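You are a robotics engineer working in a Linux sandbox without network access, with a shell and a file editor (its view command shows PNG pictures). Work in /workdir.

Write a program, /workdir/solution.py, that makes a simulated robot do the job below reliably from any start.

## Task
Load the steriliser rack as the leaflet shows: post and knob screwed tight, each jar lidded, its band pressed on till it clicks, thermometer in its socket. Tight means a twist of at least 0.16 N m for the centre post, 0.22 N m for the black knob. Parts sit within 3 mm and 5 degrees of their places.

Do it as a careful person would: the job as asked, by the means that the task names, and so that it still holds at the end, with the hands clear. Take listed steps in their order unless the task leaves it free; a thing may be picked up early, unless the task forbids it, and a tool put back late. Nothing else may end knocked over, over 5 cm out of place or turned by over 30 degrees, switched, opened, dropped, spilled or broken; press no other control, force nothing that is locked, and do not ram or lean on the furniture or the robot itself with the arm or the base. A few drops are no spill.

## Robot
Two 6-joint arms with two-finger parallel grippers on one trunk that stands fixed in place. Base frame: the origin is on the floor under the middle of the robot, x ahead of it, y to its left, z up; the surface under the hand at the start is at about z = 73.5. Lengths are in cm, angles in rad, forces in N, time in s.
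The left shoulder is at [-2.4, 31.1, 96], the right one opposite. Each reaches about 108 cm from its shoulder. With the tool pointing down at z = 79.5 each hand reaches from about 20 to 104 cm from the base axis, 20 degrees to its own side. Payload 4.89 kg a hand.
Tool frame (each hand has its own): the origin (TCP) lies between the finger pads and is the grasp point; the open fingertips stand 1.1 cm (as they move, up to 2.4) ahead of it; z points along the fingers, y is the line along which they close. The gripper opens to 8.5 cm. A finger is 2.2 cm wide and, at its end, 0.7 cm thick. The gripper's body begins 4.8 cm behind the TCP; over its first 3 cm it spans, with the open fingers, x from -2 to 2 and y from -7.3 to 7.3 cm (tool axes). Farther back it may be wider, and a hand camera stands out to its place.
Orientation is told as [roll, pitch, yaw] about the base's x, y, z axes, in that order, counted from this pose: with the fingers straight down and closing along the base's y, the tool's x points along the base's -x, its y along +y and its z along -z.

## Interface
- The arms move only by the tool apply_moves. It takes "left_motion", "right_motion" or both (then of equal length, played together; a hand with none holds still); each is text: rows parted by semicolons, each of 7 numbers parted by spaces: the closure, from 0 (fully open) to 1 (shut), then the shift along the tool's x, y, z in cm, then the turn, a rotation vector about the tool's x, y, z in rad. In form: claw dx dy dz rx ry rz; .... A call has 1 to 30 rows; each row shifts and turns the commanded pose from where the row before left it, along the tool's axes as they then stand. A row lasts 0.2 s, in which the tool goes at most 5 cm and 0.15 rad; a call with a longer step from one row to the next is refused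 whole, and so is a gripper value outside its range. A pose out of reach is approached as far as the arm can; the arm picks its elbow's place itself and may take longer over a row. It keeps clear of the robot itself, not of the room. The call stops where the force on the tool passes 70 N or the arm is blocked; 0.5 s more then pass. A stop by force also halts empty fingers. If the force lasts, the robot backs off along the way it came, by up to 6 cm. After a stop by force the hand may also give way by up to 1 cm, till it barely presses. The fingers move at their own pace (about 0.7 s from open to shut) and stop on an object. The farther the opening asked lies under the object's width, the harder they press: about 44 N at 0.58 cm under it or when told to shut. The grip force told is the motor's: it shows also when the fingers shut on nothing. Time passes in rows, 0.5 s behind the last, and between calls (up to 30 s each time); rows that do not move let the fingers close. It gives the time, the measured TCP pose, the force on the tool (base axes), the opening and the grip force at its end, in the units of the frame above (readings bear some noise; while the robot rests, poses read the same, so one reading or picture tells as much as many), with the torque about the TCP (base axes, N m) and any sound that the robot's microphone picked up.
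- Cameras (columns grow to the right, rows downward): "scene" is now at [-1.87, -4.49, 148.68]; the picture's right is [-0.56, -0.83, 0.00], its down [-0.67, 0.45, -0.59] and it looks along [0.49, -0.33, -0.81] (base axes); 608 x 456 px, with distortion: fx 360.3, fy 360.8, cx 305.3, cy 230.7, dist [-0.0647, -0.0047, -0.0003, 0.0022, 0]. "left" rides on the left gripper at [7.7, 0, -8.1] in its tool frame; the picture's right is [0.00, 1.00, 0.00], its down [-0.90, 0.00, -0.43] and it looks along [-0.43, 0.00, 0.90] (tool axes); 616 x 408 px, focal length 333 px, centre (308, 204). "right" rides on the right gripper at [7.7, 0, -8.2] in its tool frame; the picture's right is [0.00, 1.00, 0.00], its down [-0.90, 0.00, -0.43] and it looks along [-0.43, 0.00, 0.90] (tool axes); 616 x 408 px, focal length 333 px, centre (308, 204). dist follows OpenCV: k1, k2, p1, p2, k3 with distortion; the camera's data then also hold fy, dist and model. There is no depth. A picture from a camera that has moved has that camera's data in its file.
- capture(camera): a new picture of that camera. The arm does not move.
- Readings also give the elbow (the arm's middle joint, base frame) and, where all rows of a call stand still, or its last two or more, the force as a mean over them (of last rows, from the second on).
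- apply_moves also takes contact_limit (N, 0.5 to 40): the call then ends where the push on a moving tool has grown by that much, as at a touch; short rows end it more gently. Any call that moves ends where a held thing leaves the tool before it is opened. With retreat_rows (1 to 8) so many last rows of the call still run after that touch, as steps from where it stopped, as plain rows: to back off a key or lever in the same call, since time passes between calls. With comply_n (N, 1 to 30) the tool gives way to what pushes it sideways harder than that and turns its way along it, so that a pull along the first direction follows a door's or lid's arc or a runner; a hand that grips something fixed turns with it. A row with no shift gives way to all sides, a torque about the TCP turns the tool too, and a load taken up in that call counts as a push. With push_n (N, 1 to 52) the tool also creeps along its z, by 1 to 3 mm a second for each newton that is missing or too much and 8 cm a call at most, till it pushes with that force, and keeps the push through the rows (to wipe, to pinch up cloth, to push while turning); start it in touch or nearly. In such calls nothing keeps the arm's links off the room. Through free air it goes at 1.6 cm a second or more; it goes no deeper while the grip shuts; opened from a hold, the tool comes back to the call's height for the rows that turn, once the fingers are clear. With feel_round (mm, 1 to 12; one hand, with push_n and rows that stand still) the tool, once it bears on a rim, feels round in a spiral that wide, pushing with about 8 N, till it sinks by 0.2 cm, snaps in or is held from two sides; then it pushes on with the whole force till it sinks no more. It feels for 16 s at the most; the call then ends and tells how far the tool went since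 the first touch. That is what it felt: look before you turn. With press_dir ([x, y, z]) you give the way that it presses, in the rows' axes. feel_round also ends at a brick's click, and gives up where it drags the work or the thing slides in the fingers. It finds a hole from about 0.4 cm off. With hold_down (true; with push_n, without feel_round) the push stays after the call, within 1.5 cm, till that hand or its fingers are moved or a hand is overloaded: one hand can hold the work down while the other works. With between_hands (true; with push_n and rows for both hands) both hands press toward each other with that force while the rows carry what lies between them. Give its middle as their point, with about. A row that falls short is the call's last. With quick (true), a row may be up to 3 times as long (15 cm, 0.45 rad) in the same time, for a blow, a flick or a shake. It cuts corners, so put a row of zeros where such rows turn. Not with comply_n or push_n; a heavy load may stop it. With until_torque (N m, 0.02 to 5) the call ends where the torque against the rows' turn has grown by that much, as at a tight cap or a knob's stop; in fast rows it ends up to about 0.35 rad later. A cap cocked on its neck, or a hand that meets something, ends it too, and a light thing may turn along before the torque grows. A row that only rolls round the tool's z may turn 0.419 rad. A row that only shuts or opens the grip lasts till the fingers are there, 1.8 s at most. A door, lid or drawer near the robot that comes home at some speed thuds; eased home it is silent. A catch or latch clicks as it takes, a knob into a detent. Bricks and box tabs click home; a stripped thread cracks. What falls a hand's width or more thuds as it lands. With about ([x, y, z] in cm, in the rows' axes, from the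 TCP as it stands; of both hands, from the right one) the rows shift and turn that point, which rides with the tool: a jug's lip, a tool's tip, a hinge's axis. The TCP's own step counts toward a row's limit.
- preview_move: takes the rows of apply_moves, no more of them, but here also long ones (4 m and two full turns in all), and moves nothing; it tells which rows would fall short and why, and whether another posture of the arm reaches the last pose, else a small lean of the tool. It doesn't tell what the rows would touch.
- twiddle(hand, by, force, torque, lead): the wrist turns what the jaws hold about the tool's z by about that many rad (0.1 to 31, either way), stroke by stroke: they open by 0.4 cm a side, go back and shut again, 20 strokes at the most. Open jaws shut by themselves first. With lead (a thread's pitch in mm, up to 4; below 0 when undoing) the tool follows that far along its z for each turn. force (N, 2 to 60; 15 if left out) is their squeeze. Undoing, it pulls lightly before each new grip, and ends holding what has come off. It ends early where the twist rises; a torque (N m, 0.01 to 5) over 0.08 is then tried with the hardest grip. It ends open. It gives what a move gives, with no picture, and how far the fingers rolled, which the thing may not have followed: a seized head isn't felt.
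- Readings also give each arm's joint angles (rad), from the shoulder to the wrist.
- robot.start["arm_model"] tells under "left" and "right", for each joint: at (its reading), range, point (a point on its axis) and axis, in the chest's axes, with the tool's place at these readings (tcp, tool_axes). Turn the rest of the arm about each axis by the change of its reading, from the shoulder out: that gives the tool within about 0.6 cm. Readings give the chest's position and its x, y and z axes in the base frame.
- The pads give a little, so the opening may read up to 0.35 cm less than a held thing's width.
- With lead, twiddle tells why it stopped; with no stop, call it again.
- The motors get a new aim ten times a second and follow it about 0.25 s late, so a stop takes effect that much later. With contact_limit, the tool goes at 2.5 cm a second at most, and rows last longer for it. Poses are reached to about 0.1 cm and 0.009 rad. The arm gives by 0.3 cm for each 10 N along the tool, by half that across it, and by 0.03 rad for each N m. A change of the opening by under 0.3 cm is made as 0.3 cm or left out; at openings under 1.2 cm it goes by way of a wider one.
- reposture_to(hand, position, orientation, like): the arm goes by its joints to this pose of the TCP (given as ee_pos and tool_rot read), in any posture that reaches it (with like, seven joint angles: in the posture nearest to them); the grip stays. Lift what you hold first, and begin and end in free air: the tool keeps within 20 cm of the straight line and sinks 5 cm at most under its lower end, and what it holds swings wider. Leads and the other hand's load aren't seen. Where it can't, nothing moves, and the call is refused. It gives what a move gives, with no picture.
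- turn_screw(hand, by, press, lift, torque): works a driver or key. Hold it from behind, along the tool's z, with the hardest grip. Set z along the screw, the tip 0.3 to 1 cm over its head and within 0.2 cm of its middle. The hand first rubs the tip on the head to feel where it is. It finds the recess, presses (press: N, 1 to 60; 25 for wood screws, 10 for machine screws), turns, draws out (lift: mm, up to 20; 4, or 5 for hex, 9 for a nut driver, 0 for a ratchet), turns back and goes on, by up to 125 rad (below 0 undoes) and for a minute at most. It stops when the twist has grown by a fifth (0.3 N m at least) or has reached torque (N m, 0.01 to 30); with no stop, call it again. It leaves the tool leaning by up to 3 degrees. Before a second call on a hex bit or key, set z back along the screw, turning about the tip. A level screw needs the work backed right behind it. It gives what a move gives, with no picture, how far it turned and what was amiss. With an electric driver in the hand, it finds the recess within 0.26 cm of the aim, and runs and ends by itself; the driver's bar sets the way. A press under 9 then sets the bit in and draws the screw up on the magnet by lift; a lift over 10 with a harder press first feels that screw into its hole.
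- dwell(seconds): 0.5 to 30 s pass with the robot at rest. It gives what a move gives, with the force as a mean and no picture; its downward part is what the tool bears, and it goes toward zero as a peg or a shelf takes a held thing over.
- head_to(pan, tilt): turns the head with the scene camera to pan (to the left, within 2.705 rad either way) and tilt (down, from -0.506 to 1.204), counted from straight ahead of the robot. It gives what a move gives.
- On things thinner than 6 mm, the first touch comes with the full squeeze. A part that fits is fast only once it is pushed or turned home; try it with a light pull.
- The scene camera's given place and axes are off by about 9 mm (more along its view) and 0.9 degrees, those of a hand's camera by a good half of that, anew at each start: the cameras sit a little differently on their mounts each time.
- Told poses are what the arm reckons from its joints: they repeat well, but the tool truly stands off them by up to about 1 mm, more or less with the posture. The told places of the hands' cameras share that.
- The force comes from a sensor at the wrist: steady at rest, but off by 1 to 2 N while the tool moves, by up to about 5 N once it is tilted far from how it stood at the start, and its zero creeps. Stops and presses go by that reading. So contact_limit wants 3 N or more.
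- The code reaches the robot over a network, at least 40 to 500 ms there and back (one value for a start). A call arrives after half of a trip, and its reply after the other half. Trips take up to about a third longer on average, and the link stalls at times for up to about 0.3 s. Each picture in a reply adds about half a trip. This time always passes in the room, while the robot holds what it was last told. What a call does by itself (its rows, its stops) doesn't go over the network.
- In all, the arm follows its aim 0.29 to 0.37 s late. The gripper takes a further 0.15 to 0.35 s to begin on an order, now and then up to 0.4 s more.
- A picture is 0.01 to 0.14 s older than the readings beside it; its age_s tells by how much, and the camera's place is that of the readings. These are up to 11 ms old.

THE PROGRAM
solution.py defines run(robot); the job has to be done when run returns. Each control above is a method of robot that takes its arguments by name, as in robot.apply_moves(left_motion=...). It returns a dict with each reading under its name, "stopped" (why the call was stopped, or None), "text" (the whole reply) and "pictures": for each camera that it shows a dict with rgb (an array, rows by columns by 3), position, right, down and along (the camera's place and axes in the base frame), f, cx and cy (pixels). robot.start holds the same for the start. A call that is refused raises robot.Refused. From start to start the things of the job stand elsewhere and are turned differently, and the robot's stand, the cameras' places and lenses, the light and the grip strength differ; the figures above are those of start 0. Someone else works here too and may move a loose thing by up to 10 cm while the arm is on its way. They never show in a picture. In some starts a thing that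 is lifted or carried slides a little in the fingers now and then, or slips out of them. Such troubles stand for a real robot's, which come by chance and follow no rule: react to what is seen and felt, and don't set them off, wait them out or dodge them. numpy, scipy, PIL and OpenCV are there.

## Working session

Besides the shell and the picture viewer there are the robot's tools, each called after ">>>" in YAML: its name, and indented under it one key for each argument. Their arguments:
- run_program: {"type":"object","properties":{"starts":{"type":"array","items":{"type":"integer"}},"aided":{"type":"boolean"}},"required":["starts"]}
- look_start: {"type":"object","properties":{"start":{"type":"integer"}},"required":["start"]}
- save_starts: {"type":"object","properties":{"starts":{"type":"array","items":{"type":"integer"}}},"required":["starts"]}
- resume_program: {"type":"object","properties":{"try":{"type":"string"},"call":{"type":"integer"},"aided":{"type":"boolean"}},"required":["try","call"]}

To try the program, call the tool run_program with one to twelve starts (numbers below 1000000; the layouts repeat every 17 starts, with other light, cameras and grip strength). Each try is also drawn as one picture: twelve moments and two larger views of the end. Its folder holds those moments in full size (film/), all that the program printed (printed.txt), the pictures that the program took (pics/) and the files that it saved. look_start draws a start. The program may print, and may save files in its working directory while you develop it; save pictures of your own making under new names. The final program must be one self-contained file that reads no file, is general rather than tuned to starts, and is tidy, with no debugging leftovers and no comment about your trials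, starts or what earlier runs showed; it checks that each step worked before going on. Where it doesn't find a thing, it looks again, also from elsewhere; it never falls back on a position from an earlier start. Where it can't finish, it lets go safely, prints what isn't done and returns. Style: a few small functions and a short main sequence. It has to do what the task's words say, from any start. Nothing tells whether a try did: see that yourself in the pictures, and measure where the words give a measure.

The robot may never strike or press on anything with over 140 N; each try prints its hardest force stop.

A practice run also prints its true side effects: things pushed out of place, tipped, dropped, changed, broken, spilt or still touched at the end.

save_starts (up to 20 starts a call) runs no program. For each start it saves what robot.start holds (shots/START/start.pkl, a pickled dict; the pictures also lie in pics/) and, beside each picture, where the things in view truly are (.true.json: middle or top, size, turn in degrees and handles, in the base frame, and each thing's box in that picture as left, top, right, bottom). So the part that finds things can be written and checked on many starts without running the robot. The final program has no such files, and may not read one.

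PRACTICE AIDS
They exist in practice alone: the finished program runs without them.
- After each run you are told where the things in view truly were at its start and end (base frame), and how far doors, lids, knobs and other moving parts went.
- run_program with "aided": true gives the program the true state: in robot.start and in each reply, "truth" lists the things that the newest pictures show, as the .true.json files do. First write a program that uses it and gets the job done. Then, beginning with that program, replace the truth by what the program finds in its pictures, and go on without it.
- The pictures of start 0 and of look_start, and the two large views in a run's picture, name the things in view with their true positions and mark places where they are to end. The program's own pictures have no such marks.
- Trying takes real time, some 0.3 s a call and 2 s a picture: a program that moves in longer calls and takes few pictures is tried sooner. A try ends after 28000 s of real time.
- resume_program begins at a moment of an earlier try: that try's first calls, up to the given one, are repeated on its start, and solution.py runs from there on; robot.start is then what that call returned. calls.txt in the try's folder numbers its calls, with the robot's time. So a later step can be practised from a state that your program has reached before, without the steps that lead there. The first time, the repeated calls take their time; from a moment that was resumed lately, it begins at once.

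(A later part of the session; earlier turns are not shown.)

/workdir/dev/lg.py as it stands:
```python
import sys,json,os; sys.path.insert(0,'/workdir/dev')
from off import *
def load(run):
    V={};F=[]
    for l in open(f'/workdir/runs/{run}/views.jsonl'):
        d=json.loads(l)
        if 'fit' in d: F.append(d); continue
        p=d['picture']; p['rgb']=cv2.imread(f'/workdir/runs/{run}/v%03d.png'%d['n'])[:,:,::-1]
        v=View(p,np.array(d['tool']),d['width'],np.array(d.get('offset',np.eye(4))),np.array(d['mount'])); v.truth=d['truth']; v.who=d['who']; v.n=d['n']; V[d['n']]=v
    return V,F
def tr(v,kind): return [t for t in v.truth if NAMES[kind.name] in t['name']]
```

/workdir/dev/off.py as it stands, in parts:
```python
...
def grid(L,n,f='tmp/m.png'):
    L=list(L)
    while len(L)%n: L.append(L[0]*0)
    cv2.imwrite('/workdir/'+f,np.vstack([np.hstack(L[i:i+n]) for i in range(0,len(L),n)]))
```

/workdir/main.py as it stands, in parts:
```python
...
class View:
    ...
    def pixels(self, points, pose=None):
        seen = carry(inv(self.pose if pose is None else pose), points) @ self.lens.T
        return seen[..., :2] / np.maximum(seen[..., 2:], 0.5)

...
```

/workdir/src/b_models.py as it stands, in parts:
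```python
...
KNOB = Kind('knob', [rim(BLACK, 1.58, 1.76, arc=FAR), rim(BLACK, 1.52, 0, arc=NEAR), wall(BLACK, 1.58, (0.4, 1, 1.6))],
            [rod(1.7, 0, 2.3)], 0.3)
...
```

```bash
cd /workdir; cat dev/hook.py dev/off.py; grep -n "knob" runs/017_start0/printed.txt | head; grep -nE "lay_free|^STEP|knob" runs/017_start0/log.txt | cut -c1-160 | head -60
```

```text
# ---- development logging
import json as _json, sys as _sys, time as _time, traceback as _tb
_log = open('log.txt', 'w'); _pics = open('views.jsonl', 'w'); _T0 = _time.time(); _S = {'n': 0, 'pic': 0, 'truth': [], 'hand': None}
_STD = ('clock', 'left_', 'right_', 'chest', 'head pan', 'left joints', 'right joints', 'truth')
_NAMES = {'rack': 'steriliser', 'post': 'centre post', 'jar': 'jar of', 'lid': 'glass lid', 'band': 'brass band', 'star': 'star', 'knob': 'knob', 'thermometer': 'thermo'}
def _say(*a): print(*a, file=_log, flush=True)
def _r(v, n=2): return '[' + ' '.join(f'{x:.{n}f}' for x in v) + ']'
def _who(): return '<'.join(f.name for f in _tb.extract_stack()[-3:-8:-1] if f.name not in ('play', 'call', '_wrapped', '<lambda>'))[:40]
class _Robot:
    def __init__(s, r): s._r = r; s.start = r.start; s.Refused = r.Refused
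    def __getattr__(s, name):
        def call(**kw):
            _S['n'] += 1
            try: res = getattr(s._r, name)(**kw)
            except s.Refused as e:
                _say(_S['n'], name, 'REFUSED', str(e)[:200]); raise
            if name == 'capture':
                _S['truth'] = res.get('truth', [])
            elif name == 'preview_move':
                if 'every row is in reach' not in res['text']: _say(_S['n'], 'preview:', res['text'][:160].replace('\n', ' '))
            else:
                h = 'left' if 'left_motion' in kw else 'right'
                extra = [l[:230 if 'stopped in row' not in l else 75] for l in res['text'].split('\n') if l and not l.startswith(_STD) and 'stops so far' not in l]
                opts = {k: v for k, v in kw.items() if 'motion' not in k and k not in ('press_dir', 'hand')}
                _say(_S['n'], _who(), opts or '', _r(res[h + '_ee_pos']), _r(res[h + '_tool_rot']), 'F', _r(res[h + '_ft_force'], 0), 'w', res[h + '_width'], round(res[h + '_grasp_force']), 't%.0f/%.0f' % (res['clock'], _time.time() - _T0), *extra)
            return res
        return call
_look = Hand.look
def _newlook(s):
    v = _look(s); _S['pic'] += 1; v.n = _S['n']; v.truth = _S['truth']
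    cv2.imwrite('v%03d.png' % _S['n'], v.picture['rgb'][:, :, ::-1])
    print(_json.dumps({'n': _S['n'], 'who': _who(), 'tool': s.pose.tolist(), 'width': s.width, 'mount': s.corrections[1].tolist(), 'offset': s.corrections[0].tolist(), 'truth': v.truth,
                       'picture': {k: np.asarray(x).tolist() for k, x in v.picture.items() if k != 'rgb'}}), file=_pics, flush=True)
    return v
Hand.look = _newlook
_fit = fit
def fit(views, kind, pose, spread, about=None):
    p, sc = _fit(views, kind, pose, spread, about)
    who = _who()
    if 'find_parts' not in who and 'calibrate' not in who:
        c = p[:3, 3] + p[:3, 2] * kind.body[:, 2].max() / 2
        T = [t for t in getattr(views[-1], 'truth', []) if _NAMES[kind.name] in t['name']]
        t = min(T, key=lambda t: norm(c - t['centre'])) if T else None
        _say('   fit', kind.name, who, 'v%d' % getattr(views[-1], 'n', 0), _r(p[:3, 3]), 'lean %.1f' % np.degrees(lean(p)), 'moved', _r((p - pose)[:3, 3]), 'score %.2f' % sc,
             *(['err', _r(c - t['centre']), 'tilt', t['tilt']] if t else []))
        print(_json.dumps({'fit': kind.name, 'who': who, 'views': [getattr(v, 'n', 0) for v in views], 'from': pose.tolist(), 'pose': p.tolist(), 'score': float(sc)}), file=_pics, flush=True)
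    return p, sc
_find_parts = find_parts
def find_parts(views, scene):
    _find_parts(views, scene)
    _say('   parts', *[t.kind.name + _r(t.pose[:2, 3], 1) for t in scene.loose], 'rack', _r(scene.rack[:3, 3]), round(heading(scene.rack), 3))
_choose = choose
def choose(*a, **k):
    o = _choose(*a, **k)
    _say('   choose', o and (o[3].kind.name, 'cost %.2f gap %.2f' % o[:2], _r(o[2][:3, 3]), 'yaw %.2f' % heading(o[2]), 'sin pitch %.2f' % o[2][2, 0], o[4].height, o[4].reach))
    return o
_persist = persist
def persist(hand, scene, name, step, *arguments):
    _say('==', name, step.__name__)
    return _persist(hand, scene, name, step, *arguments)
_expect = expect
def expect(condition, trouble):
    if not condition: _say('!! MISHAP', trouble)
    _expect(condition, trouble)
_run = run
def run(robot):
    try: _run(_Robot(robot))
    except Exception:
        _say(_tb.format_exc()); raise
    print('calls', _S['n'], 'real %.0f s' % (_time.time() - _T0))
import sys,json,pickle,time; sys.path.insert(0,'/workdir')
import numpy as np, cv2
import main as M
from main import *
CAM=np.eye(4); CAM[:3,:3]=np.array([[0,1,0],[-0.9028,0,-0.43],[-0.43,0,0.9028]]).T; CAM[:3,3]=[7.7,0,-8.15]
def view(f,mount=np.eye(4),w=None):
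    d=pickle.load(open(f,'rb')); p=d['pictures']['right']
    v=View(p,None,w or d.get('right_width',8.53),np.eye(4),mount)
    v.tool=v.told@inv(CAM)
    if 'right_ee_pos' in d:
        r=d['right_tool_rot']; v.tool=frame(d['right_ee_pos'],r[2],r[1],r[0])@np.diag([-1.,1,-1,1])
    v.d=d
    return v
NAMES={'rack':'steriliser','post':'centre post','jar':'jar of','lid':'glass lid','band':'brass band','star':'star','knob':'knob','thermometer':'thermo','block':'block','easel':'leaflet'}
def truth(s,kind):
    out=[]
    for t in json.load(open(f'/workdir/data/{s}/truth.json')):
        if NAMES[kind.name] in t['name'] and not any(norm(np.subtract(t['centre'],o['centre']))<1 for o in out): out.append(t)
    return out
def draw(v,kind,pose,size=140,z=3,mask=None):
    im=v.picture['rgb'][:,:,::-1].copy() if mask is None else cv2.cvtColor((np.nan_to_num(v.masks[mask],nan=.3)*255).astype(np.uint8),cv2.COLOR_GRAY2BGR)
    P=np.vstack([carry(pose,i) for c,i,o in probes(kind,pose,v.pose[:3,3],0)]); uv=v.pixels(P)
    c=((uv.max(0)+uv.min(0))/2).astype(int); im=cv2.getRectSubPix(im,(size+1,size+1),(float(c[0]),float(c[1]))); im=cv2.resize(im,None,fx=z,fy=z,interpolation=cv2.INTER_CUBIC)
    for u in (uv-c+size//2+.5)*z-.5: cv2.circle(im,tuple(np.round(u*4).astype(int)),4,(255,255,0),-1,cv2.LINE_AA,2)
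    return im
def grid(L,n,f='tmp/m.png'):
    L=list(L)
    while len(L)%n: L.append(L[0]*0)
    cv2.imwrite('/workdir/'+f,np.vstack([np.hstack(L[i:i+n]) for i in range(0,len(L),n)]))
9:knob: it is not where it was
10:knob: it does not go in
11:knob: it does not go in
12:knob: it does not go in
13:knob: it does not go in
14:Not done: the knob is not in its place.
17:   parts star[61.2 -7.4] jar[53.1 9.3] jar[57.2 -23.2] jar[39.5 1.1] jar[46.3 -18.5] jar[31.0 -7.2] lid[45.9 -73.6] lid[56.0 -58.1] lid[49.6 -85.7] lid[37.3 
73:   parts star[61.2 -7.4] jar[53.1 9.4] jar[57.2 -23.2] jar[46.3 -18.6] jar[32.2 5.0] jar[31.0 -7.3] lid[56.0 -58.1] lid[49.6 -85.7] lid[37.3 -52.6] lid[45.9 
191:   parts star[61.2 -7.5] jar[57.1 -23.3] lid[49.6 -85.7] lid[45.9 -73.6] lid[34.9 -75.6] lid[37.3 -52.7] lid[56.0 -58.1] band[54.4 -70.6] band[62.4 -85.4] b
494:== knob screw
499:   fit knob measure<relocate<inspect<fetch<screw v531 [66.15 -73.45 74.67] lean 30.3 moved [0.08 -0.14 0.27] score 0.58 err [-0.32 0.10 0.27] tilt 33
500:   choose ('knob', 'cost 1.03 gap 0.37', '[65.55 -73.50 77.24]', 'yaw 0.75', 'sin pitch 0.00', 1.2, 0.8)
501:   choose ('knob', 'cost 0.70 gap 0.88', '[65.55 -73.50 77.74]', 'yaw 0.10', 'sin pitch 0.00', 1.2, 0.3)
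502:534 open<take<lay_free<fetch  [70.83 -73.60 104.93] [0.00 0.30 0.00] F [-0 0 2] w 4.61 0 t1073/1247
503:535 move<take<lay_free<fetch  [65.49 -73.44 91.96] [0.00 0.00 0.10] F [-1 1 0] w 4.61 0 t1076/1249
504:536 feel<take<lay_free<fetch {'contact_limit': 8} [65.65 -73.57 84.75] [0.00 0.00 0.10] F [0 0 1] w 4.61 0 t1079/1252
505:   fit knob measure<relocate<take<lay_free<fetch v537 [66.19 -73.36 74.55] lean 35.8 moved [0.03 0.08 -0.12] score 0.59 err [-0.37 0.07 0.08] tilt 33
506:538 feel<trim<take<lay_free {'contact_limit': 8} [65.29 -73.59 84.54] [-0.00 -0.10 0.26] F [0 0 0] w 4.61 0 t1081/1254
507:539 feel<trim<take<lay_free {'contact_limit': 8} [65.31 -73.59 84.56] [0.00 -0.09 0.24] F [0 0 0] w 4.61 0 t1082/1255
508:540 feel<take<lay_free<fetch {'contact_limit': 8} [65.41 -73.56 77.48] [-0.00 -0.10 0.25] F [0 0 0] w 4.61 0 t1086/1258
509:541 feel<trim<take<lay_free {'contact_limit': 8} [65.34 -73.62 77.55] [0.00 -0.09 0.25] F [0 0 0] w 4.61 0 t1087/1259
510:542 open<take<lay_free<fetch  [65.35 -73.60 77.53] [0.00 -0.09 0.25] F [-0 0 0] w 3.39 44 t1089/1260
511:   fit knob in_fingers<take<lay_free<fetch<screw v543 [65.73 -73.45 74.59] lean 42.2 moved [-0.46 -0.08 0.03] score 0.50 err [-0.92 -0.15 0.04] tilt 33
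512:544 take<lay_free<fetch<screw  [65.32 -73.59 81.53] [0.00 -0.09 0.25] F [-0 0 -0] w 3.39 44 t1091/1263
513:548 move<bring<lay_free<fetch  [44.39 -88.45 92.41] [0.01 0.53 -1.04] F [1 1 2] w 3.39 44 t1096/1269
514:549 feel<lay_free<fetch<screw {'contact_limit': 5} [44.52 -88.38 78.01] [0.01 0.53 -1.04] F [1 0 3] w 3.39 44 t1102/1277
515:550 feel<lay_free<fetch<screw {'contact_limit': 4} [44.56 -88.41 77.58] [0.01 0.53 -1.04] F [1 0 3] w 3.39 44 t1104/1279 stopped in row 5 (right hand): the 
516:551 open<release<lay_free<fetch  [44.56 -88.41 77.58] [0.01 0.53 -1.04] F [1 0 3] w 4.73 0 t1105/1280
517:552 move<withdraw<lay_free<fetch  [44.55 -88.42 84.55] [0.01 0.53 -1.04] F [1 -0 3] w 4.73 0 t1107/1281
521:   fit knob measure<relocate<inspect<fetch<screw v561 [43.01 -86.36 71.98] lean 21.0 moved [-1.03 1.16 -2.67] score 0.01 err [-1.89 7.03 -1.54] tilt 180
522:   fit knob measure<relocate<inspect<fetch<screw v561 [42.99 -86.84 73.50] lean 0.0 moved [-0.03 -0.09 0.00] score 0.01 err [-1.91 6.96 0.05] tilt 180
536:   parts knob[44.9 -93.8] thermometer[42.6 -61.0] rack [54.57 -42.55 73.45] 0.012
540:   fit knob measure<relocate<inspect<fetch<screw v593 [44.90 -93.68 73.83] lean 2.5 moved [0.01 0.12 0.33] score 0.69 err [0.05 0.12 0.38] tilt 180
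541:   fit knob measure<relocate<inspect<fetch<screw v593 [44.90 -93.69 73.50] lean 0.0 moved [-0.04 -0.00 0.00] score 0.63 err [0.00 0.11 0.05] tilt 180
542:   choose ('knob', 'cost 0.05 gap 23.98', '[44.90 -93.69 76.23]', 'yaw -1.18', 'sin pitch 0.00', 1.2, 0.8)
546:   fit knob measure<relocate<take<fetch<screw v598 [44.85 -93.70 73.89] lean 4.7 moved [-0.06 -0.01 0.39] score 0.67 err [0.04 0.11 0.43] tilt 180
547:   fit knob measure<relocate<take<fetch<screw v598 [44.91 -93.75 73.50] lean 0.0 moved [-0.03 -0.06 0.00] score 0.60 err [0.01 0.05 0.05] tilt 180
551:   fit knob in_fingers<take<fetch<screw<persist v602 [44.82 -93.50 74.22] lean 7.1 moved [-0.12 0.24 0.72] score 0.44 err [-0.24 0.44 0.66] tilt 180
555:   fit knob in_fingers<set_in<fetch<screw<persist v606 [54.35 -42.46 89.81] lean 2.8 moved [-0.27 0.01 0.58] score 0.79
564:   fit knob in_fingers<set_in<fetch<screw<persist v614 [54.08 -42.13 89.54] lean 4.3 moved [-0.39 0.11 0.70] score 0.68
570:   fit knob in_fingers<set_in<fetch<screw<persist v619 [54.37 -42.44 89.52] lean 0.6 moved [-0.27 0.06 0.61] score 0.77
592:   parts knob[45.0 -93.8] thermometer[42.6 -60.8] rack [54.57 -42.55 73.45] 0.012
596:   fit knob measure<relocate<inspect<fetch<screw v660 [44.94 -93.70 73.79] lean 2.3 moved [-0.02 0.08 0.29] score 0.68 err [-0.02 0.10 0.34] tilt 180
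597:   fit knob measure<relocate<inspect<fetch<screw v660 [44.95 -93.71 73.50] lean 0.0 moved [-0.03 -0.01 0.00] score 0.64 err [-0.05 0.09 0.05] tilt 180
598:   choose ('knob', 'cost 0.05 gap 23.95', '[44.95 -93.71 76.23]', 'yaw -1.18', 'sin pitch 0.00', 1.2, 0.8)
602:   fit knob measure<relocate<take<fetch<screw v665 [44.91 -93.70 73.85] lean 3.4 moved [-0.04 0.01 0.35] score 0.67 err [-0.02 0.09 0.40] tilt 180
603:   fit knob measure<relocate<take<fetch<screw v665 [44.97 -93.74 73.50] lean 0.0 moved [-0.01 -0.03 0.00] score 0.61 err [-0.03 0.06 0.05] tilt 180
610:   fit knob in_fingers<take<fetch<screw<persist v672 [44.76 -93.38 74.53] lean 22.6 moved [-0.19 0.36 1.03] score 0.48 err [-0.30 0.73 0.89] tilt 180
614:   fit knob in_fingers<set_in<fetch<screw<persist v676 [54.10 -42.40 90.03] lean 0.0 moved [-0.38 0.05 0.60] score 0.76
623:   fit knob in_fingers<set_in<fetch<screw<persist v684 [54.13 -42.42 89.70] lean 1.5 moved [-0.39 0.08 0.58] score 0.72
629:   fit knob in_fingers<set_in<fetch<screw<persist v689 [54.09 -42.41 89.72] lean 3.8 moved [-0.43 0.08 0.63] score 0.73
654:   parts knob[44.8 -93.5] thermometer[42.5 -60.9] rack [54.57 -42.55 73.45] 0.012
658:   fit knob measure<relocate<inspect<fetch<screw v733 [44.76 -93.48 73.79] lean 3.2 moved [-0.02 0.06 0.29] score 0.68 err [0.02 0.12 0.34] tilt 180
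659:   fit knob measure<relocate<inspect<fetch<screw v733 [44.80 -93.48 73.50] lean 0.0 moved [-0.02 0.00 0.00] score 0.64 err [0.00 0.12 0.05] tilt 180
660:   choose ('knob', 'cost 0.05 gap 24.03', '[44.80 -93.48 76.23]', 'yaw -1.18', 'sin pitch 0.00', 1.2, 0.8)
664:   fit knob measure<relocate<take<fetch<screw v738 [44.73 -93.49 73.88] lean 4.2 moved [-0.07 -0.01 0.38] score 0.66 err [0.01 0.11 0.43] tilt 180
665:   fit knob measure<relocate<take<fetch<screw v738 [44.83 -93.50 73.50] lean 0.0 moved [0.02 -0.01 0.00] score 0.61 err [0.03 0.10 0.05] tilt 180
672:   fit knob in_fingers<take<fetch<screw<persist v745 [44.71 -93.26 74.23] lean 6.5 moved [-0.15 0.23 0.73] score 0.44 err [-0.24 0.46 0.67] tilt 180
676:   fit knob in_fingers<set_in<fetch<screw<persist v749 [54.28 -42.58 90.26] lean 0.6 moved [-0.24 -0.02 0.63] score 0.79
685:   fit knob in_fingers<set_in<fetch<screw<persist v757 [54.14 -42.37 89.90] lean 1.1 moved [-0.26 0.01 0.66] score 0.74
694:   fit knob in_fingers<set_in<fetch<screw<persist v765 [54.07 -42.38 89.94] lean 2.6 moved [-0.28 0.02 0.68] score 0.74
717:   parts knob[44.9 -93.6] thermometer[42.6 -60.9] rack [54.64 -42.56 73.45] 0.017
721:   fit knob measure<relocate<inspect<fetch<screw v807 [44.87 -93.50 73.79] lean 3.2 moved [0.00 0.09 0.29] score 0.69 err [0.04 0.10 0.34] tilt 180
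722:   fit knob measure<relocate<inspect<fetch<screw v807 [44.91 -93.52 73.50] lean 0.0 moved [-0.02 -0.02 0.00] score 0.65 err [0.01 0.08 0.05] tilt 180
723:   choose ('knob', 'cost 0.05 gap 23.93', '[44.91 -93.52 76.23]', 'yaw -1.18', 'sin pitch 0.00', 1.2, 0.8)
727:   fit knob measure<relocate<take<fetch<screw v812 [44.85 -93.48 73.86] lean 3.7 moved [-0.06 0.03 0.36] score 0.68 err [0.02 0.10 0.40] tilt 180
```

```bash
cd /workdir; sed -n 494,522p runs/017_start0/log.txt | cut -c1-330; ls runs/017_start0 | grep -E "^v5[2-9]" | tr '\n' ' '; cat dev/mont.py
```

```text
== knob screw
523 move<overview<inspect<fetch  [65.07 -87.65 104.56] [0.01 0.44 0.01] F [0 1 2] w 3.89 0 t1065/1239
526 move<overview<inspect<fetch  [64.93 -59.56 104.64] [-0.01 0.44 -0.00] F [0 0 2] w 3.89 0 t1068/1242
528 preview: right hand would fall short: row 2 (row 2: joint 3 at its end (1 is at the shoulder); short by 1.2 cm and 0.0 rad; no clear posture reaches the last pose from h
530 move<overview<inspect<fetch  [70.84 -73.63 104.91] [0.00 0.30 0.00] F [0 1 2] w 3.89 0 t1071/1244
   fit knob measure<relocate<inspect<fetch<screw v531 [66.15 -73.45 74.67] lean 30.3 moved [0.08 -0.14 0.27] score 0.58 err [-0.32 0.10 0.27] tilt 33
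   choose ('knob', 'cost 1.03 gap 0.37', '[65.55 -73.50 77.24]', 'yaw 0.75', 'sin pitch 0.00', 1.2, 0.8)
   choose ('knob', 'cost 0.70 gap 0.88', '[65.55 -73.50 77.74]', 'yaw 0.10', 'sin pitch 0.00', 1.2, 0.3)
534 open<take<lay_free<fetch  [70.83 -73.60 104.93] [0.00 0.30 0.00] F [-0 0 2] w 4.61 0 t1073/1247
535 move<take<lay_free<fetch  [65.49 -73.44 91.96] [0.00 0.00 0.10] F [-1 1 0] w 4.61 0 t1076/1249
536 feel<take<lay_free<fetch {'contact_limit': 8} [65.65 -73.57 84.75] [0.00 0.00 0.10] F [0 0 1] w 4.61 0 t1079/1252
   fit knob measure<relocate<take<lay_free<fetch v537 [66.19 -73.36 74.55] lean 35.8 moved [0.03 0.08 -0.12] score 0.59 err [-0.37 0.07 0.08] tilt 33
538 feel<trim<take<lay_free {'contact_limit': 8} [65.29 -73.59 84.54] [-0.00 -0.10 0.26] F [0 0 0] w 4.61 0 t1081/1254
539 feel<trim<take<lay_free {'contact_limit': 8} [65.31 -73.59 84.56] [0.00 -0.09 0.24] F [0 0 0] w 4.61 0 t1082/1255
540 feel<take<lay_free<fetch {'contact_limit': 8} [65.41 -73.56 77.48] [-0.00 -0.10 0.25] F [0 0 0] w 4.61 0 t1086/1258
541 feel<trim<take<lay_free {'contact_limit': 8} [65.34 -73.62 77.55] [0.00 -0.09 0.25] F [0 0 0] w 4.61 0 t1087/1259
542 open<take<lay_free<fetch  [65.35 -73.60 77.53] [0.00 -0.09 0.25] F [-0 0 0] w 3.39 44 t1089/1260
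   fit knob in_fingers<take<lay_free<fetch<screw v543 [65.73 -73.45 74.59] lean 42.2 moved [-0.46 -0.08 0.03] score 0.50 err [-0.92 -0.15 0.04] tilt 33
544 take<lay_free<fetch<screw  [65.32 -73.59 81.53] [0.00 -0.09 0.25] F [-0 0 -0] w 3.39 44 t1091/1263
548 move<bring<lay_free<fetch  [44.39 -88.45 92.41] [0.01 0.53 -1.04] F [1 1 2] w 3.39 44 t1096/1269
549 feel<lay_free<fetch<screw {'contact_limit': 5} [44.52 -88.38 78.01] [0.01 0.53 -1.04] F [1 0 3] w 3.39 44 t1102/1277
550 feel<lay_free<fetch<screw {'contact_limit': 4} [44.56 -88.41 77.58] [0.01 0.53 -1.04] F [1 0 3] w 3.39 44 t1104/1279 stopped in row 5 (right hand): the force on the tool changed by as much as 
551 open<release<lay_free<fetch  [44.56 -88.41 77.58] [0.01 0.53 -1.04] F [1 0 3] w 4.73 0 t1105/1280
552 move<withdraw<lay_free<fetch  [44.55 -88.42 84.55] [0.01 0.53 -1.04] F [1 -0 3] w 4.73 0 t1107/1281
554 move<overview<inspect<fetch  [43.34 -101.59 104.73] [0.00 0.44 0.00] F [0 0 2] w 4.73 0 t1110/1284
557 move<overview<inspect<fetch  [43.20 -73.42 104.72] [-0.00 0.44 0.00] F [-0 0 2] w 4.73 0 t1113/1286
560 move<overview<inspect<fetch  [62.26 -87.57 104.87] [0.00 0.43 0.00] F [-0 0 2] w 4.73 0 t1116/1289
   fit knob measure<relocate<inspect<fetch<screw v561 [43.01 -86.36 71.98] lean 21.0 moved [-1.03 1.16 -2.67] score 0.01 err [-1.89 7.03 -1.54] tilt 180
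   fit knob measure<relocate<inspect<fetch<screw v561 [42.99 -86.84 73.50] lean 0.0 moved [-0.03 -0.09 0.00] score 0.01 err [-1.91 6.96 0.05] tilt 180
v521.png v524.png v527.png v531.png v537.png v543.png v555.png v558.png v561.png v566.png v569.png v572.png v576.png v579.png v584.png v587.png v590.png v593.png v598.png import sys,cv2,numpy as np
out,cols,scale=sys.argv[1],int(sys.argv[2]),float(sys.argv[3])
ims=[cv2.imread(f) for f in sys.argv[4:]]
ims=[cv2.resize(i,None,fx=scale,fy=scale,interpolation=cv2.INTER_CUBIC if scale>1 else cv2.INTER_AREA) for i in ims]
H=max(i.shape[0] for i in ims);W=max(i.shape[1] for i in ims)
ims=[np.pad(i,((0,H-i.shape[0]),(0,W-i.shape[1]),(0,0))) for i in ims]
while len(ims)%cols: ims.append(ims[0]*0)
cv2.imwrite(out,np.vstack([np.hstack(ims[i:i+cols]) for i in range(0,len(ims),cols)]))
```

```bash
cd /workdir; cat > tmp/a.py <<'E'
import sys; sys.path.insert(0,'dev')
from lg import *
V,F=load('017_start0')
L=[]
def crop(v,p,size=100,z=4):
    c=v.pixels(np.array([p]))[0]
    im=cv2.getRectSubPix(v.picture['rgb'][:,:,::-1].copy(),(size,size),(float(c[0]),float(c[1])))
    return cv2.resize(im,None,fx=z,fy=z,interpolation=cv2.INTER_CUBIC)
for n in (524,527,531,537,543):
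    t=tr(V[n],KNOB); print(n,t)
    L.append(crop(V[n],[65.9,-73.6,75.4],70 if n<535 else 140,6 if n<535 else 3))
for n in (587,590,593,598):
    t=tr(V[n],KNOB); print(n,t)
    L.append(crop(V[n],[44.9,-93.8,74.6],70 if n<595 else 140,6 if n<595 else 3))
grid(L,3)
E
python tmp/a.py
```

```text
524 [{'name': 'black knob', 'centre': [65.9, -73.6, 75.4], 'size': [3.4, 3.4, 2.3], 'yaw': -34.0, 'tilt': 33, 'foot_top_z': [73.1, 77.6]}]
527 []
531 [{'name': 'black knob', 'centre': [65.9, -73.6, 75.4], 'size': [3.4, 3.4, 2.3], 'yaw': -34.0, 'tilt': 33, 'foot_top_z': [73.1, 77.6]}]
537 [{'name': 'black knob', 'centre': [65.9, -73.6, 75.4], 'size': [3.4, 3.4, 2.3], 'yaw': -34.0, 'tilt': 33, 'foot_top_z': [73.1, 77.6]}]
543 [{'name': 'black knob', 'centre': [65.9, -73.5, 75.4], 'size': [3.4, 3.4, 2.3], 'yaw': -34.0, 'tilt': 33, 'foot_top_z': [73.1, 77.6]}]
587 [{'name': 'black knob', 'centre': [44.9, -93.8, 74.6], 'size': [3.4, 3.4, 2.3], 'yaw': 145.0, 'tilt': 180, 'foot_top_z': [73.5, 75.8]}]
590 [{'name': 'black knob', 'centre': [44.9, -93.8, 74.6], 'size': [3.4, 3.4, 2.3], 'yaw': 145.0, 'tilt': 180, 'foot_top_z': [73.5, 75.8]}]
593 [{'name': 'black knob', 'centre': [44.9, -93.8, 74.6], 'size': [3.4, 3.4, 2.3], 'yaw': 145.0, 'tilt': 180, 'foot_top_z': [73.5, 75.8]}]
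598 [{'name': 'black knob', 'centre': [44.9, -93.8, 74.6], 'size': [3.4, 3.4, 2.3], 'yaw': 145.0, 'tilt': 180, 'foot_top_z': [73.5, 75.8]}]
```

View /workdir/tmp/m.png

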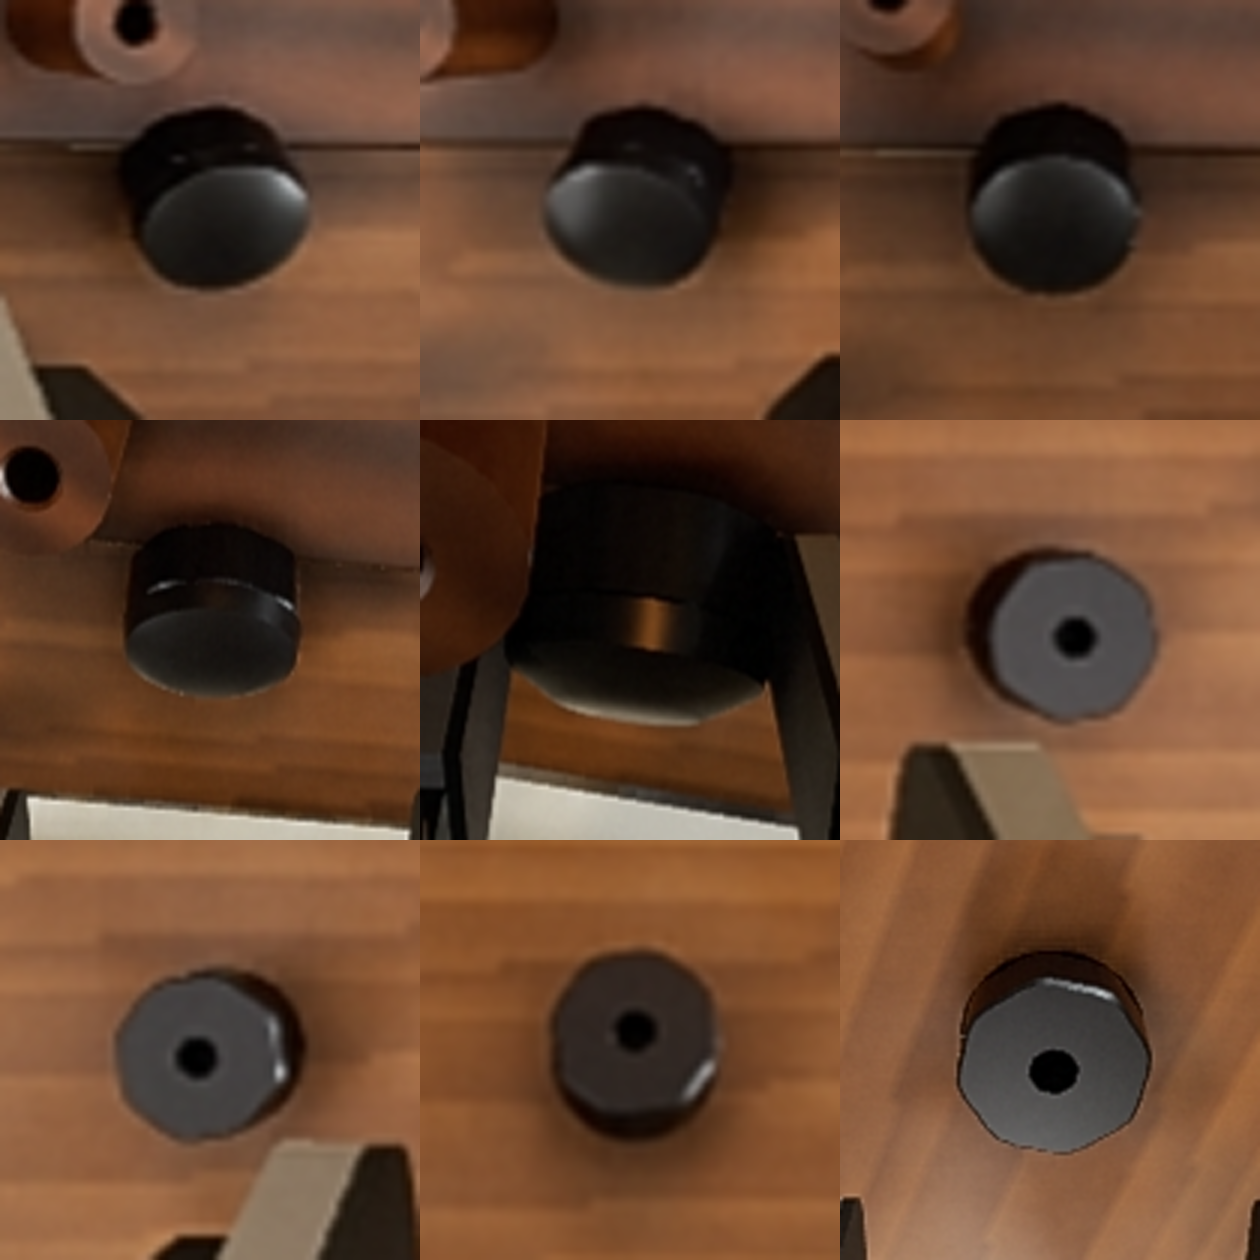

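```bash
cd /workdir; grep -n "MISHAP" runs/017_start*/log.txt | cut -c1-120; n=$(grep -n "MISHAP" runs/017_start3/log.txt | head -1 | cut -d: -f1); sed -n "$((n-5)),$((n+6))p" runs/017_start3/log.txt | cut -c1-330; echo; n=$(grep -n "MISHAP it slipped" runs/017_start0/log.txt | head -1 | cut -d: -f1); sed -n "$((n-4)),$((n+4))p" runs/017_start0/log.txt | cut -c1-330;
```

```text
runs/017_start0/log.txt:61:!! MISHAP it is not where it was
runs/017_start0/log.txt:175:!! MISHAP it slipped
runs/017_start0/log.txt:523:!! MISHAP it is not where it was
runs/017_start16/log.txt:57:!! MISHAP it is not where it was
runs/017_start3/log.txt:60:!! MISHAP it slipped
runs/017_start3/log.txt:111:!! MISHAP it slipped
runs/017_start3/log.txt:203:!! MISHAP it is not to be seen
runs/017_start3/log.txt:217:!! MISHAP it is not to be seen
runs/017_start3/log.txt:230:!! MISHAP it is not to be seen
runs/017_start3/log.txt:246:!! MISHAP it is not to be seen
runs/017_start3/log.txt:260:!! MISHAP it is not to be seen
runs/017_start5/log.txt:280:!! MISHAP the fingers missed it
runs/017_start5/log.txt:588:!! MISHAP it slipped
76 feel<trim<take<fetch {'contact_limit': 8} [45.90 -13.02 86.09] [0.00 0.00 0.39] F [0 -1 0] w 6.99 0 t247/330
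77 feel<take<fetch<put {'contact_limit': 8} [45.95 -13.01 79.08] [0.01 -0.00 0.40] F [0 -0 1] w 6.99 0 t251/333
78 open<take<fetch<put  [45.93 -13.01 79.10] [0.01 -0.00 0.40] F [-1 0 1] w 5.8 48 t253/335
   fit jar in_fingers<take<fetch<put<persist v79 [45.54 -13.05 74.15] lean 1.4 moved [-0.40 -0.05 0.65] score 0.41 err [-0.34 -0.08 0.65] tilt 0
80 take<fetch<put<persist  [45.95 -12.98 83.34] [0.00 0.00 0.40] F [0 -0 0] w 0.0 37 t256/339 stopped in row 4 (right hand): the held thing left the tool; the commanded 
!! MISHAP it slipped
81 open<release<let_go<persist  [45.95 -12.98 83.35] [0.00 -0.00 0.40] F [0 -0 0] w 1.27 0 t257/340
82 move<withdraw<let_go<persist  [45.91 -13.02 90.33] [0.00 -0.01 0.40] F [0 -1 -1] w 1.27 0 t259/341
84 move<overview<table_views<survey  [44.15 -77.90 112.83] [0.01 0.44 -0.00] F [-0 -0 2] w 1.27 0 t263/344
87 move<overview<table_views<survey  [44.10 -38.12 112.48] [-0.01 0.44 0.00] F [0 -1 1] w 1.27 0 t267/348
90 move<overview<table_views<survey  [44.22 2.09 112.80] [-0.00 0.44 0.00] F [0 -1 1] w 1.27 0 t271/352
92 preview: right hand would fall short: row 2 (row 2: joint 3 at its end (1 is at the shoulder); short by 7.4 cm and 0.0 rad; no clear posture reaches the last pose from h

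197 feel<trim<take<fetch {'contact_limit': 8} [57.54 -23.17 79.11] [0.00 0.30 0.13] F [0 1 1] w 7.08 0 t482/584
198 open<take<fetch<put  [57.56 -23.15 79.13] [-0.00 0.30 0.13] F [-0 1 -0] w 5.77 43 t484/586
   fit jar in_fingers<take<fetch<put<persist v199 [56.85 -23.29 73.88] lean 2.1 moved [-0.42 -0.10 0.38] score 0.58 err [-0.42 -0.07 0.38] tilt 0
200 take<fetch<put<persist  [57.55 -23.15 83.07] [-0.00 0.29 0.13] F [0 0 -2] w 4.84 43 t487/590
!! MISHAP it slipped
201 feel<let_go<persist<persist {'contact_limit': 5} [57.54 -23.17 81.62] [-0.00 0.29 0.13] F [0 1 -2] w 4.84 43 t489/592 stopped in row 5 (right hand): the force on the tool changed by as much as 
202 open<release<let_go<persist  [57.54 -23.18 81.64] [-0.00 0.29 0.13] F [0 0 0] w 6.21 0 t490/594
203 move<withdraw<let_go<persist  [57.60 -23.15 88.67] [-0.01 0.30 0.13] F [0 0 1] w 6.21 0 t491/595
205 move<overview<table_views<survey  [53.43 -97.95 112.70] [0.00 0.44 0.01] F [0 1 1] w 6.21 0 t497/599
```

```bash
cd /workdir; sed -n "106,116p" runs/017_start3/log.txt | cut -c1-330; echo; sed -n "582,592p" runs/017_start5/log.txt | cut -c1-330; grep -E "^(1[0-9][0-9])" runs/017_start3/calls.txt | sed -n 20,40p | cut -c1-200
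```

```text
135 feel<trim<take<fetch {'contact_limit': 8} [35.88 -46.17 79.07] [0.00 -0.01 -0.66] F [0 -1 -0] w 7.09 0 t364/467
136 feel<trim<take<fetch {'contact_limit': 8} [35.82 -46.28 79.19] [0.00 0.00 -0.66] F [0 -1 -0] w 7.09 0 t365/468
137 open<take<fetch<put  [35.87 -46.31 79.21] [0.00 0.00 -0.66] F [0 -1 -1] w 5.8 48 t367/470
   fit jar in_fingers<take<fetch<put<persist v138 [35.79 -46.19 73.94] lean 1.7 moved [-0.03 0.09 0.44] score 0.24 err [-0.09 0.18 0.44] tilt 0
139 take<fetch<put<persist  [35.82 -46.30 83.20] [0.00 0.00 -0.66] F [0 -0 -0] w 4.72 0 t370/474 stopped in row 4 (right hand): the held thing left the tool; the commanded 
!! MISHAP it slipped
140 feel<let_go<persist<persist {'contact_limit': 5} [35.88 -46.32 79.24] [0.00 0.01 -0.66] F [0 0 0] w 0.0 39 t372/476
141 open<release<let_go<persist  [35.89 -46.32 79.24] [0.00 0.01 -0.66] F [0 0 0] w 1.27 0 t374/477
142 move<withdraw<let_go<persist  [35.93 -46.34 86.20] [0.00 0.01 -0.66] F [-0 -0 -0] w 1.27 0 t376/479
144 move<overview<table_views<survey  [53.06 -97.95 112.92] [-0.00 0.43 0.00] F [-0 -0 1] w 1.27 0 t380/482
147 move<overview<table_views<survey  [53.25 -57.95 112.66] [-0.00 0.44 0.00] F [0 -2 0] w 1.27 0 t384/485

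617 feel<trim<take<fetch {'contact_limit': 8} [60.46 -11.22 76.61] [0.00 0.00 0.58] F [-0 -0 1] w 3.82 0 t1292/1583
618 feel<trim<take<fetch {'contact_limit': 8} [60.51 -11.14 76.70] [0.00 0.00 0.58] F [-0 -0 1] w 3.82 0 t1293/1583
619 open<take<fetch<put  [60.51 -11.14 76.71] [-0.00 0.00 0.58] F [0 -1 1] w 2.59 41 t1294/1585
   fit star in_fingers<take<fetch<put<persist v620 [60.45 -11.17 73.61] lean 0.3 moved [-0.05 -0.02 0.11] score 0.90 err [-0.56 -0.37 0.11] tilt 0
621 take<fetch<put<persist  [60.44 -11.12 80.65] [0.00 0.00 0.58] F [-0 -0 -1] w 2.59 41 t1296/1588
623 move<bring<set_in<fetch  [60.49 -11.08 92.75] [-0.00 0.00 0.58] F [-0 -0 1] w 0.0 32 t1298/1589 stopped in row 4 (right hand): the held thing left the tool; the commanded 
!! MISHAP it slipped
624 open<release<let_go<persist  [60.50 -11.08 92.79] [-0.00 0.00 0.58] F [-0 -0 1] w 1.3 0 t1299/1591
625 move<withdraw<let_go<persist  [60.48 -11.08 99.73] [-0.00 0.00 0.58] F [-0 0 1] w 1.3 0 t1300/1591
627 move<overview<table_views<survey  [44.14 -78.02 112.63] [0.00 0.44 -0.00] F [0 -2 1] w 1.3 0 t1305/1594
630 move<overview<table_views<survey  [44.09 -37.93 112.67] [-0.00 0.44 0.00] F [-0 -2 1] w 1.3 0 t1308/1597
119 338.2 s apply_moves
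120 339.2 s apply_moves
121 343.9 s apply_moves
122 345.4 s apply_moves
123 346.6 s apply_moves
124 346.8 s capture
125 347.8 s preview_move
126 348.8 s apply_moves
127 351.5 s apply_moves
128 354.8 s apply_moves
129 355.0 s capture
130 356.2 s apply_moves
131 357.3 s apply_moves
132 358.3 s apply_moves
133 362.0 s apply_moves
134 363.0 s apply_moves
135 364.1 s apply_moves
136 365.1 s apply_moves
137 367.2 s apply_moves
138 367.5 s capture
139 369.6 s apply_moves
```

```bash
cd /workdir; grep -n "feel_round" runs/01[67]_start*/log.txt | sed -E "s/push<lower<set_in<fetch//; s/\{'push_n.*'feel_round': ([0-9])\}/fr\1/" | cut -c1-420 | awk 'NR<=40' | sed -E 's/runs\///; s/\/log.txt//' | awk '{print substr($0,1,330)}' | grep -v start0 | head -20;  grep -n "feel_round" runs/017_start0/log.txt | head -2 | cut -c1-400
```

```text
016_start1:91:121  fr6 [67.66 -51.17 80.38] [-0.00 0.02 1.28] F [-4 -5 6] w 5.8 43 t370/416 the right tool went since the first touch: [-0.12, 0.12, -0.01]
016_start1:138:166  fr6 [72.02 -40.15 80.33] [0.00 -0.01 -1.63] F [0 0 -2] w 5.75 43 t467/524 the right tool went since the first touch: [-0.14, -0.39, -1.38] stopped in row 8 (right hand): it sank and bears again, or is held from two
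016_start1:160:187  fr6 [64.25 -39.55 80.37] [0.00 -0.01 -0.13] F [6 -2 6] w 5.73 42 t529/604 the right tool went since the first touch: [-0.14, -0.04, 0.03]
016_start1:230:253  fr6 [74.08 -47.48 85.47] [-0.00 0.01 -0.31] F [1 -0 1] w 1.79 44 t663/750 the right tool went since the first touch: [-0.17, -0.12, -0.59] stopped in row 8 (right hand): it sank and bears again, or is held from two
016_start1:255:277  fr6 [72.07 -39.79 85.54] [-0.00 0.01 0.08] F [0 0 1] w 1.77 44 t712/806 the right tool went since the first touch: [-0.14, 0.04, -0.56] stopped in row 8 (right hand): it sank and bears again, or is held from two
016_start1:478:496  fr6 [68.02 -45.12 86.40] [0.00 -0.01 -0.36] F [1 1 2] w 2.6 44 t1156/1307 the right tool went since the first touch: [0.04, -0.09, -3.62] stopped in row 8 (right hand): it sank and bears again, or is held from two
016_start1:507:526  fr6 [67.82 -45.06 89.39] [-0.01 0.00 -0.31] F [0 0 2] w 3.36 44 t1217/1396 the right tool went since the first touch: [-0.13, -0.12, -0.5] stopped in row 8 (right hand): it sank and bears again, or is held from two
016_start4:78:99  fr6 [60.35 -41.18 80.33] [0.01 -0.00 -0.61] F [-0 1 4] w 5.8 43 t324/373 the right tool went since the first touch: [-0.07, -0.09, 0.03]
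016_start4:104:124  fr6 [55.64 -34.91 80.26] [-0.00 -0.01 -1.43] F [0 -0 -2] w 5.76 43 t376/434 the right tool went since the first touch: [-0.24, -0.3, -1.37] stopped in row 8 (right hand): it sank and bears again, or is held from two
016_start4:186:212  fr6 [55.65 -47.80 80.23] [-0.00 0.31 -1.30] F [-1 -1 -1] w 5.72 43 t568/655 the right tool went since the first touch: [0.01, -0.16, -1.14] stopped in row 8 (right hand): it sank and bears again, or is held from two
016_start4:391:410  fr6 [48.36 -36.88 83.99] [-0.01 -0.01 -0.52] F [-1 0 0] w 5.72 44 t950/1094 the right tool went since the first touch: [-0.15, -0.05, -1.06] stopped in row 8 (right hand): it sank and bears again, or is held from two
016_start4:454:473  fr6 [55.71 -47.15 84.01] [-0.02 -0.01 -1.31] F [-0 -1 0] w 5.72 43 t1073/1236 the right tool went since the first touch: [-0.04, -0.15, -1.05] stopped in row 8 (right hand): it sank and bears again, or is held from two
016_start4:486:505  fr6 [53.68 -40.92 86.41] [-0.00 0.00 -0.01] F [0 -0 0] w 2.6 44 t1135/1320 the right tool went since the first touch: [0.05, -0.08, -3.59] stopped in row 8 (right hand): it sank and bears again, or is held from two
017_start10:491:503  fr6 [64.87 -46.50 89.32] [-0.01 0.01 -0.23] F [-2 1 0] w 3.36 40 t1029/1182 the right tool went since the first touch: [-0.02, 0.01, -0.42] stopped in row 8 (right hand): it sank and bears again, or is held from two
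017_start12:536:563  fr3 [45.53 -39.83 88.26] [0.00 -0.55 -0.50] F [1 0 0] w 3.6 44 t1240/1620 the right tool went since the first touch: [-0.31, 0.19, -5.07]
017_start5:241:254  fr6 [47.73 -51.97 86.18] [-0.03 -0.01 0.16] F [2 -8 8] w 1.76 41 t566/681 the right tool went since the first touch: [-0.39, 0.32, 0.05]
017_start5:248:260  fr6 [48.09 -52.89 86.27] [0.02 -0.02 0.18] F [2 4 6] w 1.76 41 t591/729 the right tool went since the first touch: [-0.14, -0.59, 0.16]
017_start5:254:265  fr6 [48.02 -52.66 86.06] [0.00 -0.01 0.17] F [-0 1 9] w 1.76 41 t616/777 the right tool went since the first touch: [-0.18, -0.39, -0.08]
017_start5:316:346  fr6 [47.65 -52.19 86.18] [-0.01 -0.01 0.18] F [4 -5 8] w 1.76 41 t782/990 the right tool went since the first touch: [-0.5, 0.14, 0.05]
017_start5:325:354  fr6 [47.90 -52.71 86.09] [-0.00 -0.00 0.17] F [-0 1 9] w 1.76 41 t810/1039 the right tool went since the first touch: [-0.32, -0.36, -0.01]
561:612 push<lower<set_in<fetch {'push_n': 8, 'feel_round': 6} [54.00 -42.46 89.84] [-0.01 -0.01 -0.25] F [1 -4 9] w 3.36 44 t1215/1437 the right tool went since the first touch: [-0.64, 0.09, 0.0]
567:617 push<lower<set_in<fetch {'push_n': 8, 'feel_round': 6} [54.72 -41.95 89.82] [-0.01 0.00 -0.24] F [-3 0 7] w 3.36 44 t1237/1501 the right tool went since the first touch: [0.15, 0.63, 0.0]
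```

```bash
cd /workdir; cat dev/t_slide.py; python dev/t_slide.py 017_start5 017_start0 017_start3 2>&1 | cut -c1-150 | tail -50
```

```text
import sys; sys.path.insert(0,'/workdir/dev')
from lg import *
KIND={k.name:k for k in PARTS}
for run in sys.argv[1:]:
    V,F=load(run); o=[]; ref=None
    for f in F:
        if 'in_fingers' not in f['who']: continue
        v=V[f['views'][-1]]; k=KIND[f['fit']]
        T=[t for t in tr(v,k) if norm(np.array(t['centre'])-v.tool[:3,3])<9]
        if not T: 
            if 'take' in f['who']: ref=None
            continue
        t=min(T,key=lambda t:norm(np.array(t['centre'])-v.tool[:3,3])); c=carry(inv(v.tool),np.array([t['centre']]))[0]
        if 'take' in f['who']: ref=(c,t['tilt'])
        elif ref is not None:
            d=c-ref[0]
            o.append('%s%d %s t%d>%d%s'%(k.name[:4],v.n,np.round(d,1).tolist(),ref[1],t['tilt'],' <<<<' if norm(d)>.25 else ''))
    print(run,' | '.join(o))
017_start5 post58 [-0.0, 0.0, 0.1] t0>0 | jar94 [0.0, 0.0, -0.1] t0>0 | jar116 [-0.0, -0.0, 0.0] t0>0 | jar137 [0.0, -0.0, 0.2] t0>0 | jar159 [0.1, -0
017_start0 post58 [0.1, -0.0, 0.0] t0>0 | jar117 [0.0, -0.0, 0.0] t0>0 | jar138 [0.1, 0.1, 0.1] t0>0 | jar157 [0.0, 0.0, -0.0] t0>0 | jar180 [0.1, 0.0
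017_start3 post55 [0.0, 0.0, -0.0] t0>1 | jar117 [-0.0, 0.0, -0.0] t0>0 | jar180 [-0.0, -0.0, -0.0] t0>0 | jar203 [-0.0, -0.0, 0.1] t0>0 | jar229 [-0.
```

```bash
cd /workdir; python dev/t_slide.py 017_start5 | tr '|' '\n' | grep '<<<'; cat > tmp/a.py <<'E'
import sys; sys.path.insert(0,'dev')
from lg import *
V,F=load('017_start5')
prs=[];ref=None
for f in F:
    if 'in_fingers' in f['who']:
        if 'take' in f['who']: ref=f['views'][-1]
        elif ref: prs.append((f['fit'],ref,f['views'][-1])); ref=None
print(prs)
L=[]
for k,a,b in prs:
    if k=='lid' and len(L)<12 or k in('band',) and len(L)<14 or k in('knob',):
        for n in (a,b): L.append(V[n].picture['rgb'][150:408,158:458,::-1])
grid(L,4)
E
python tmp/a.py
```

```text
 lid250 [0.0, -0.0, 0.6] t0>0 <<<< 
 lid256 [-0.0, 0.0, 0.7] t0>1 <<<< 
 lid262 [-0.0, -0.0, 0.6] t0>3 <<<< 
 lid342 [-0.1, -0.0, 0.7] t0>0 <<<< 
 lid348 [-0.0, -0.1, 0.6] t0>1 <<<< 
 lid356 [-0.0, -0.0, 0.6] t0>1 <<<< 
 lid406 [0.0, -0.0, 0.3] t0>0 <<<< 
[('post', 54, 58), ('jar', 90, 94), ('jar', 112, 116), ('jar', 133, 137), ('jar', 155, 159), ('jar', 177, 181), ('lid', 201, 205), ('lid', 225, 229), ('lid', 246, 250), ('lid', 338, 342), ('lid', 402, 406), ('lid', 423, 427), ('lid', 445, 449), ('band', 464, 468), ('band', 495, 499), ('band', 528, 532), ('band', 559, 563), ('band', 592, 596), ('star', 655, 659), ('knob', 691, 695), ('thermometer', 779, 783)]
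```

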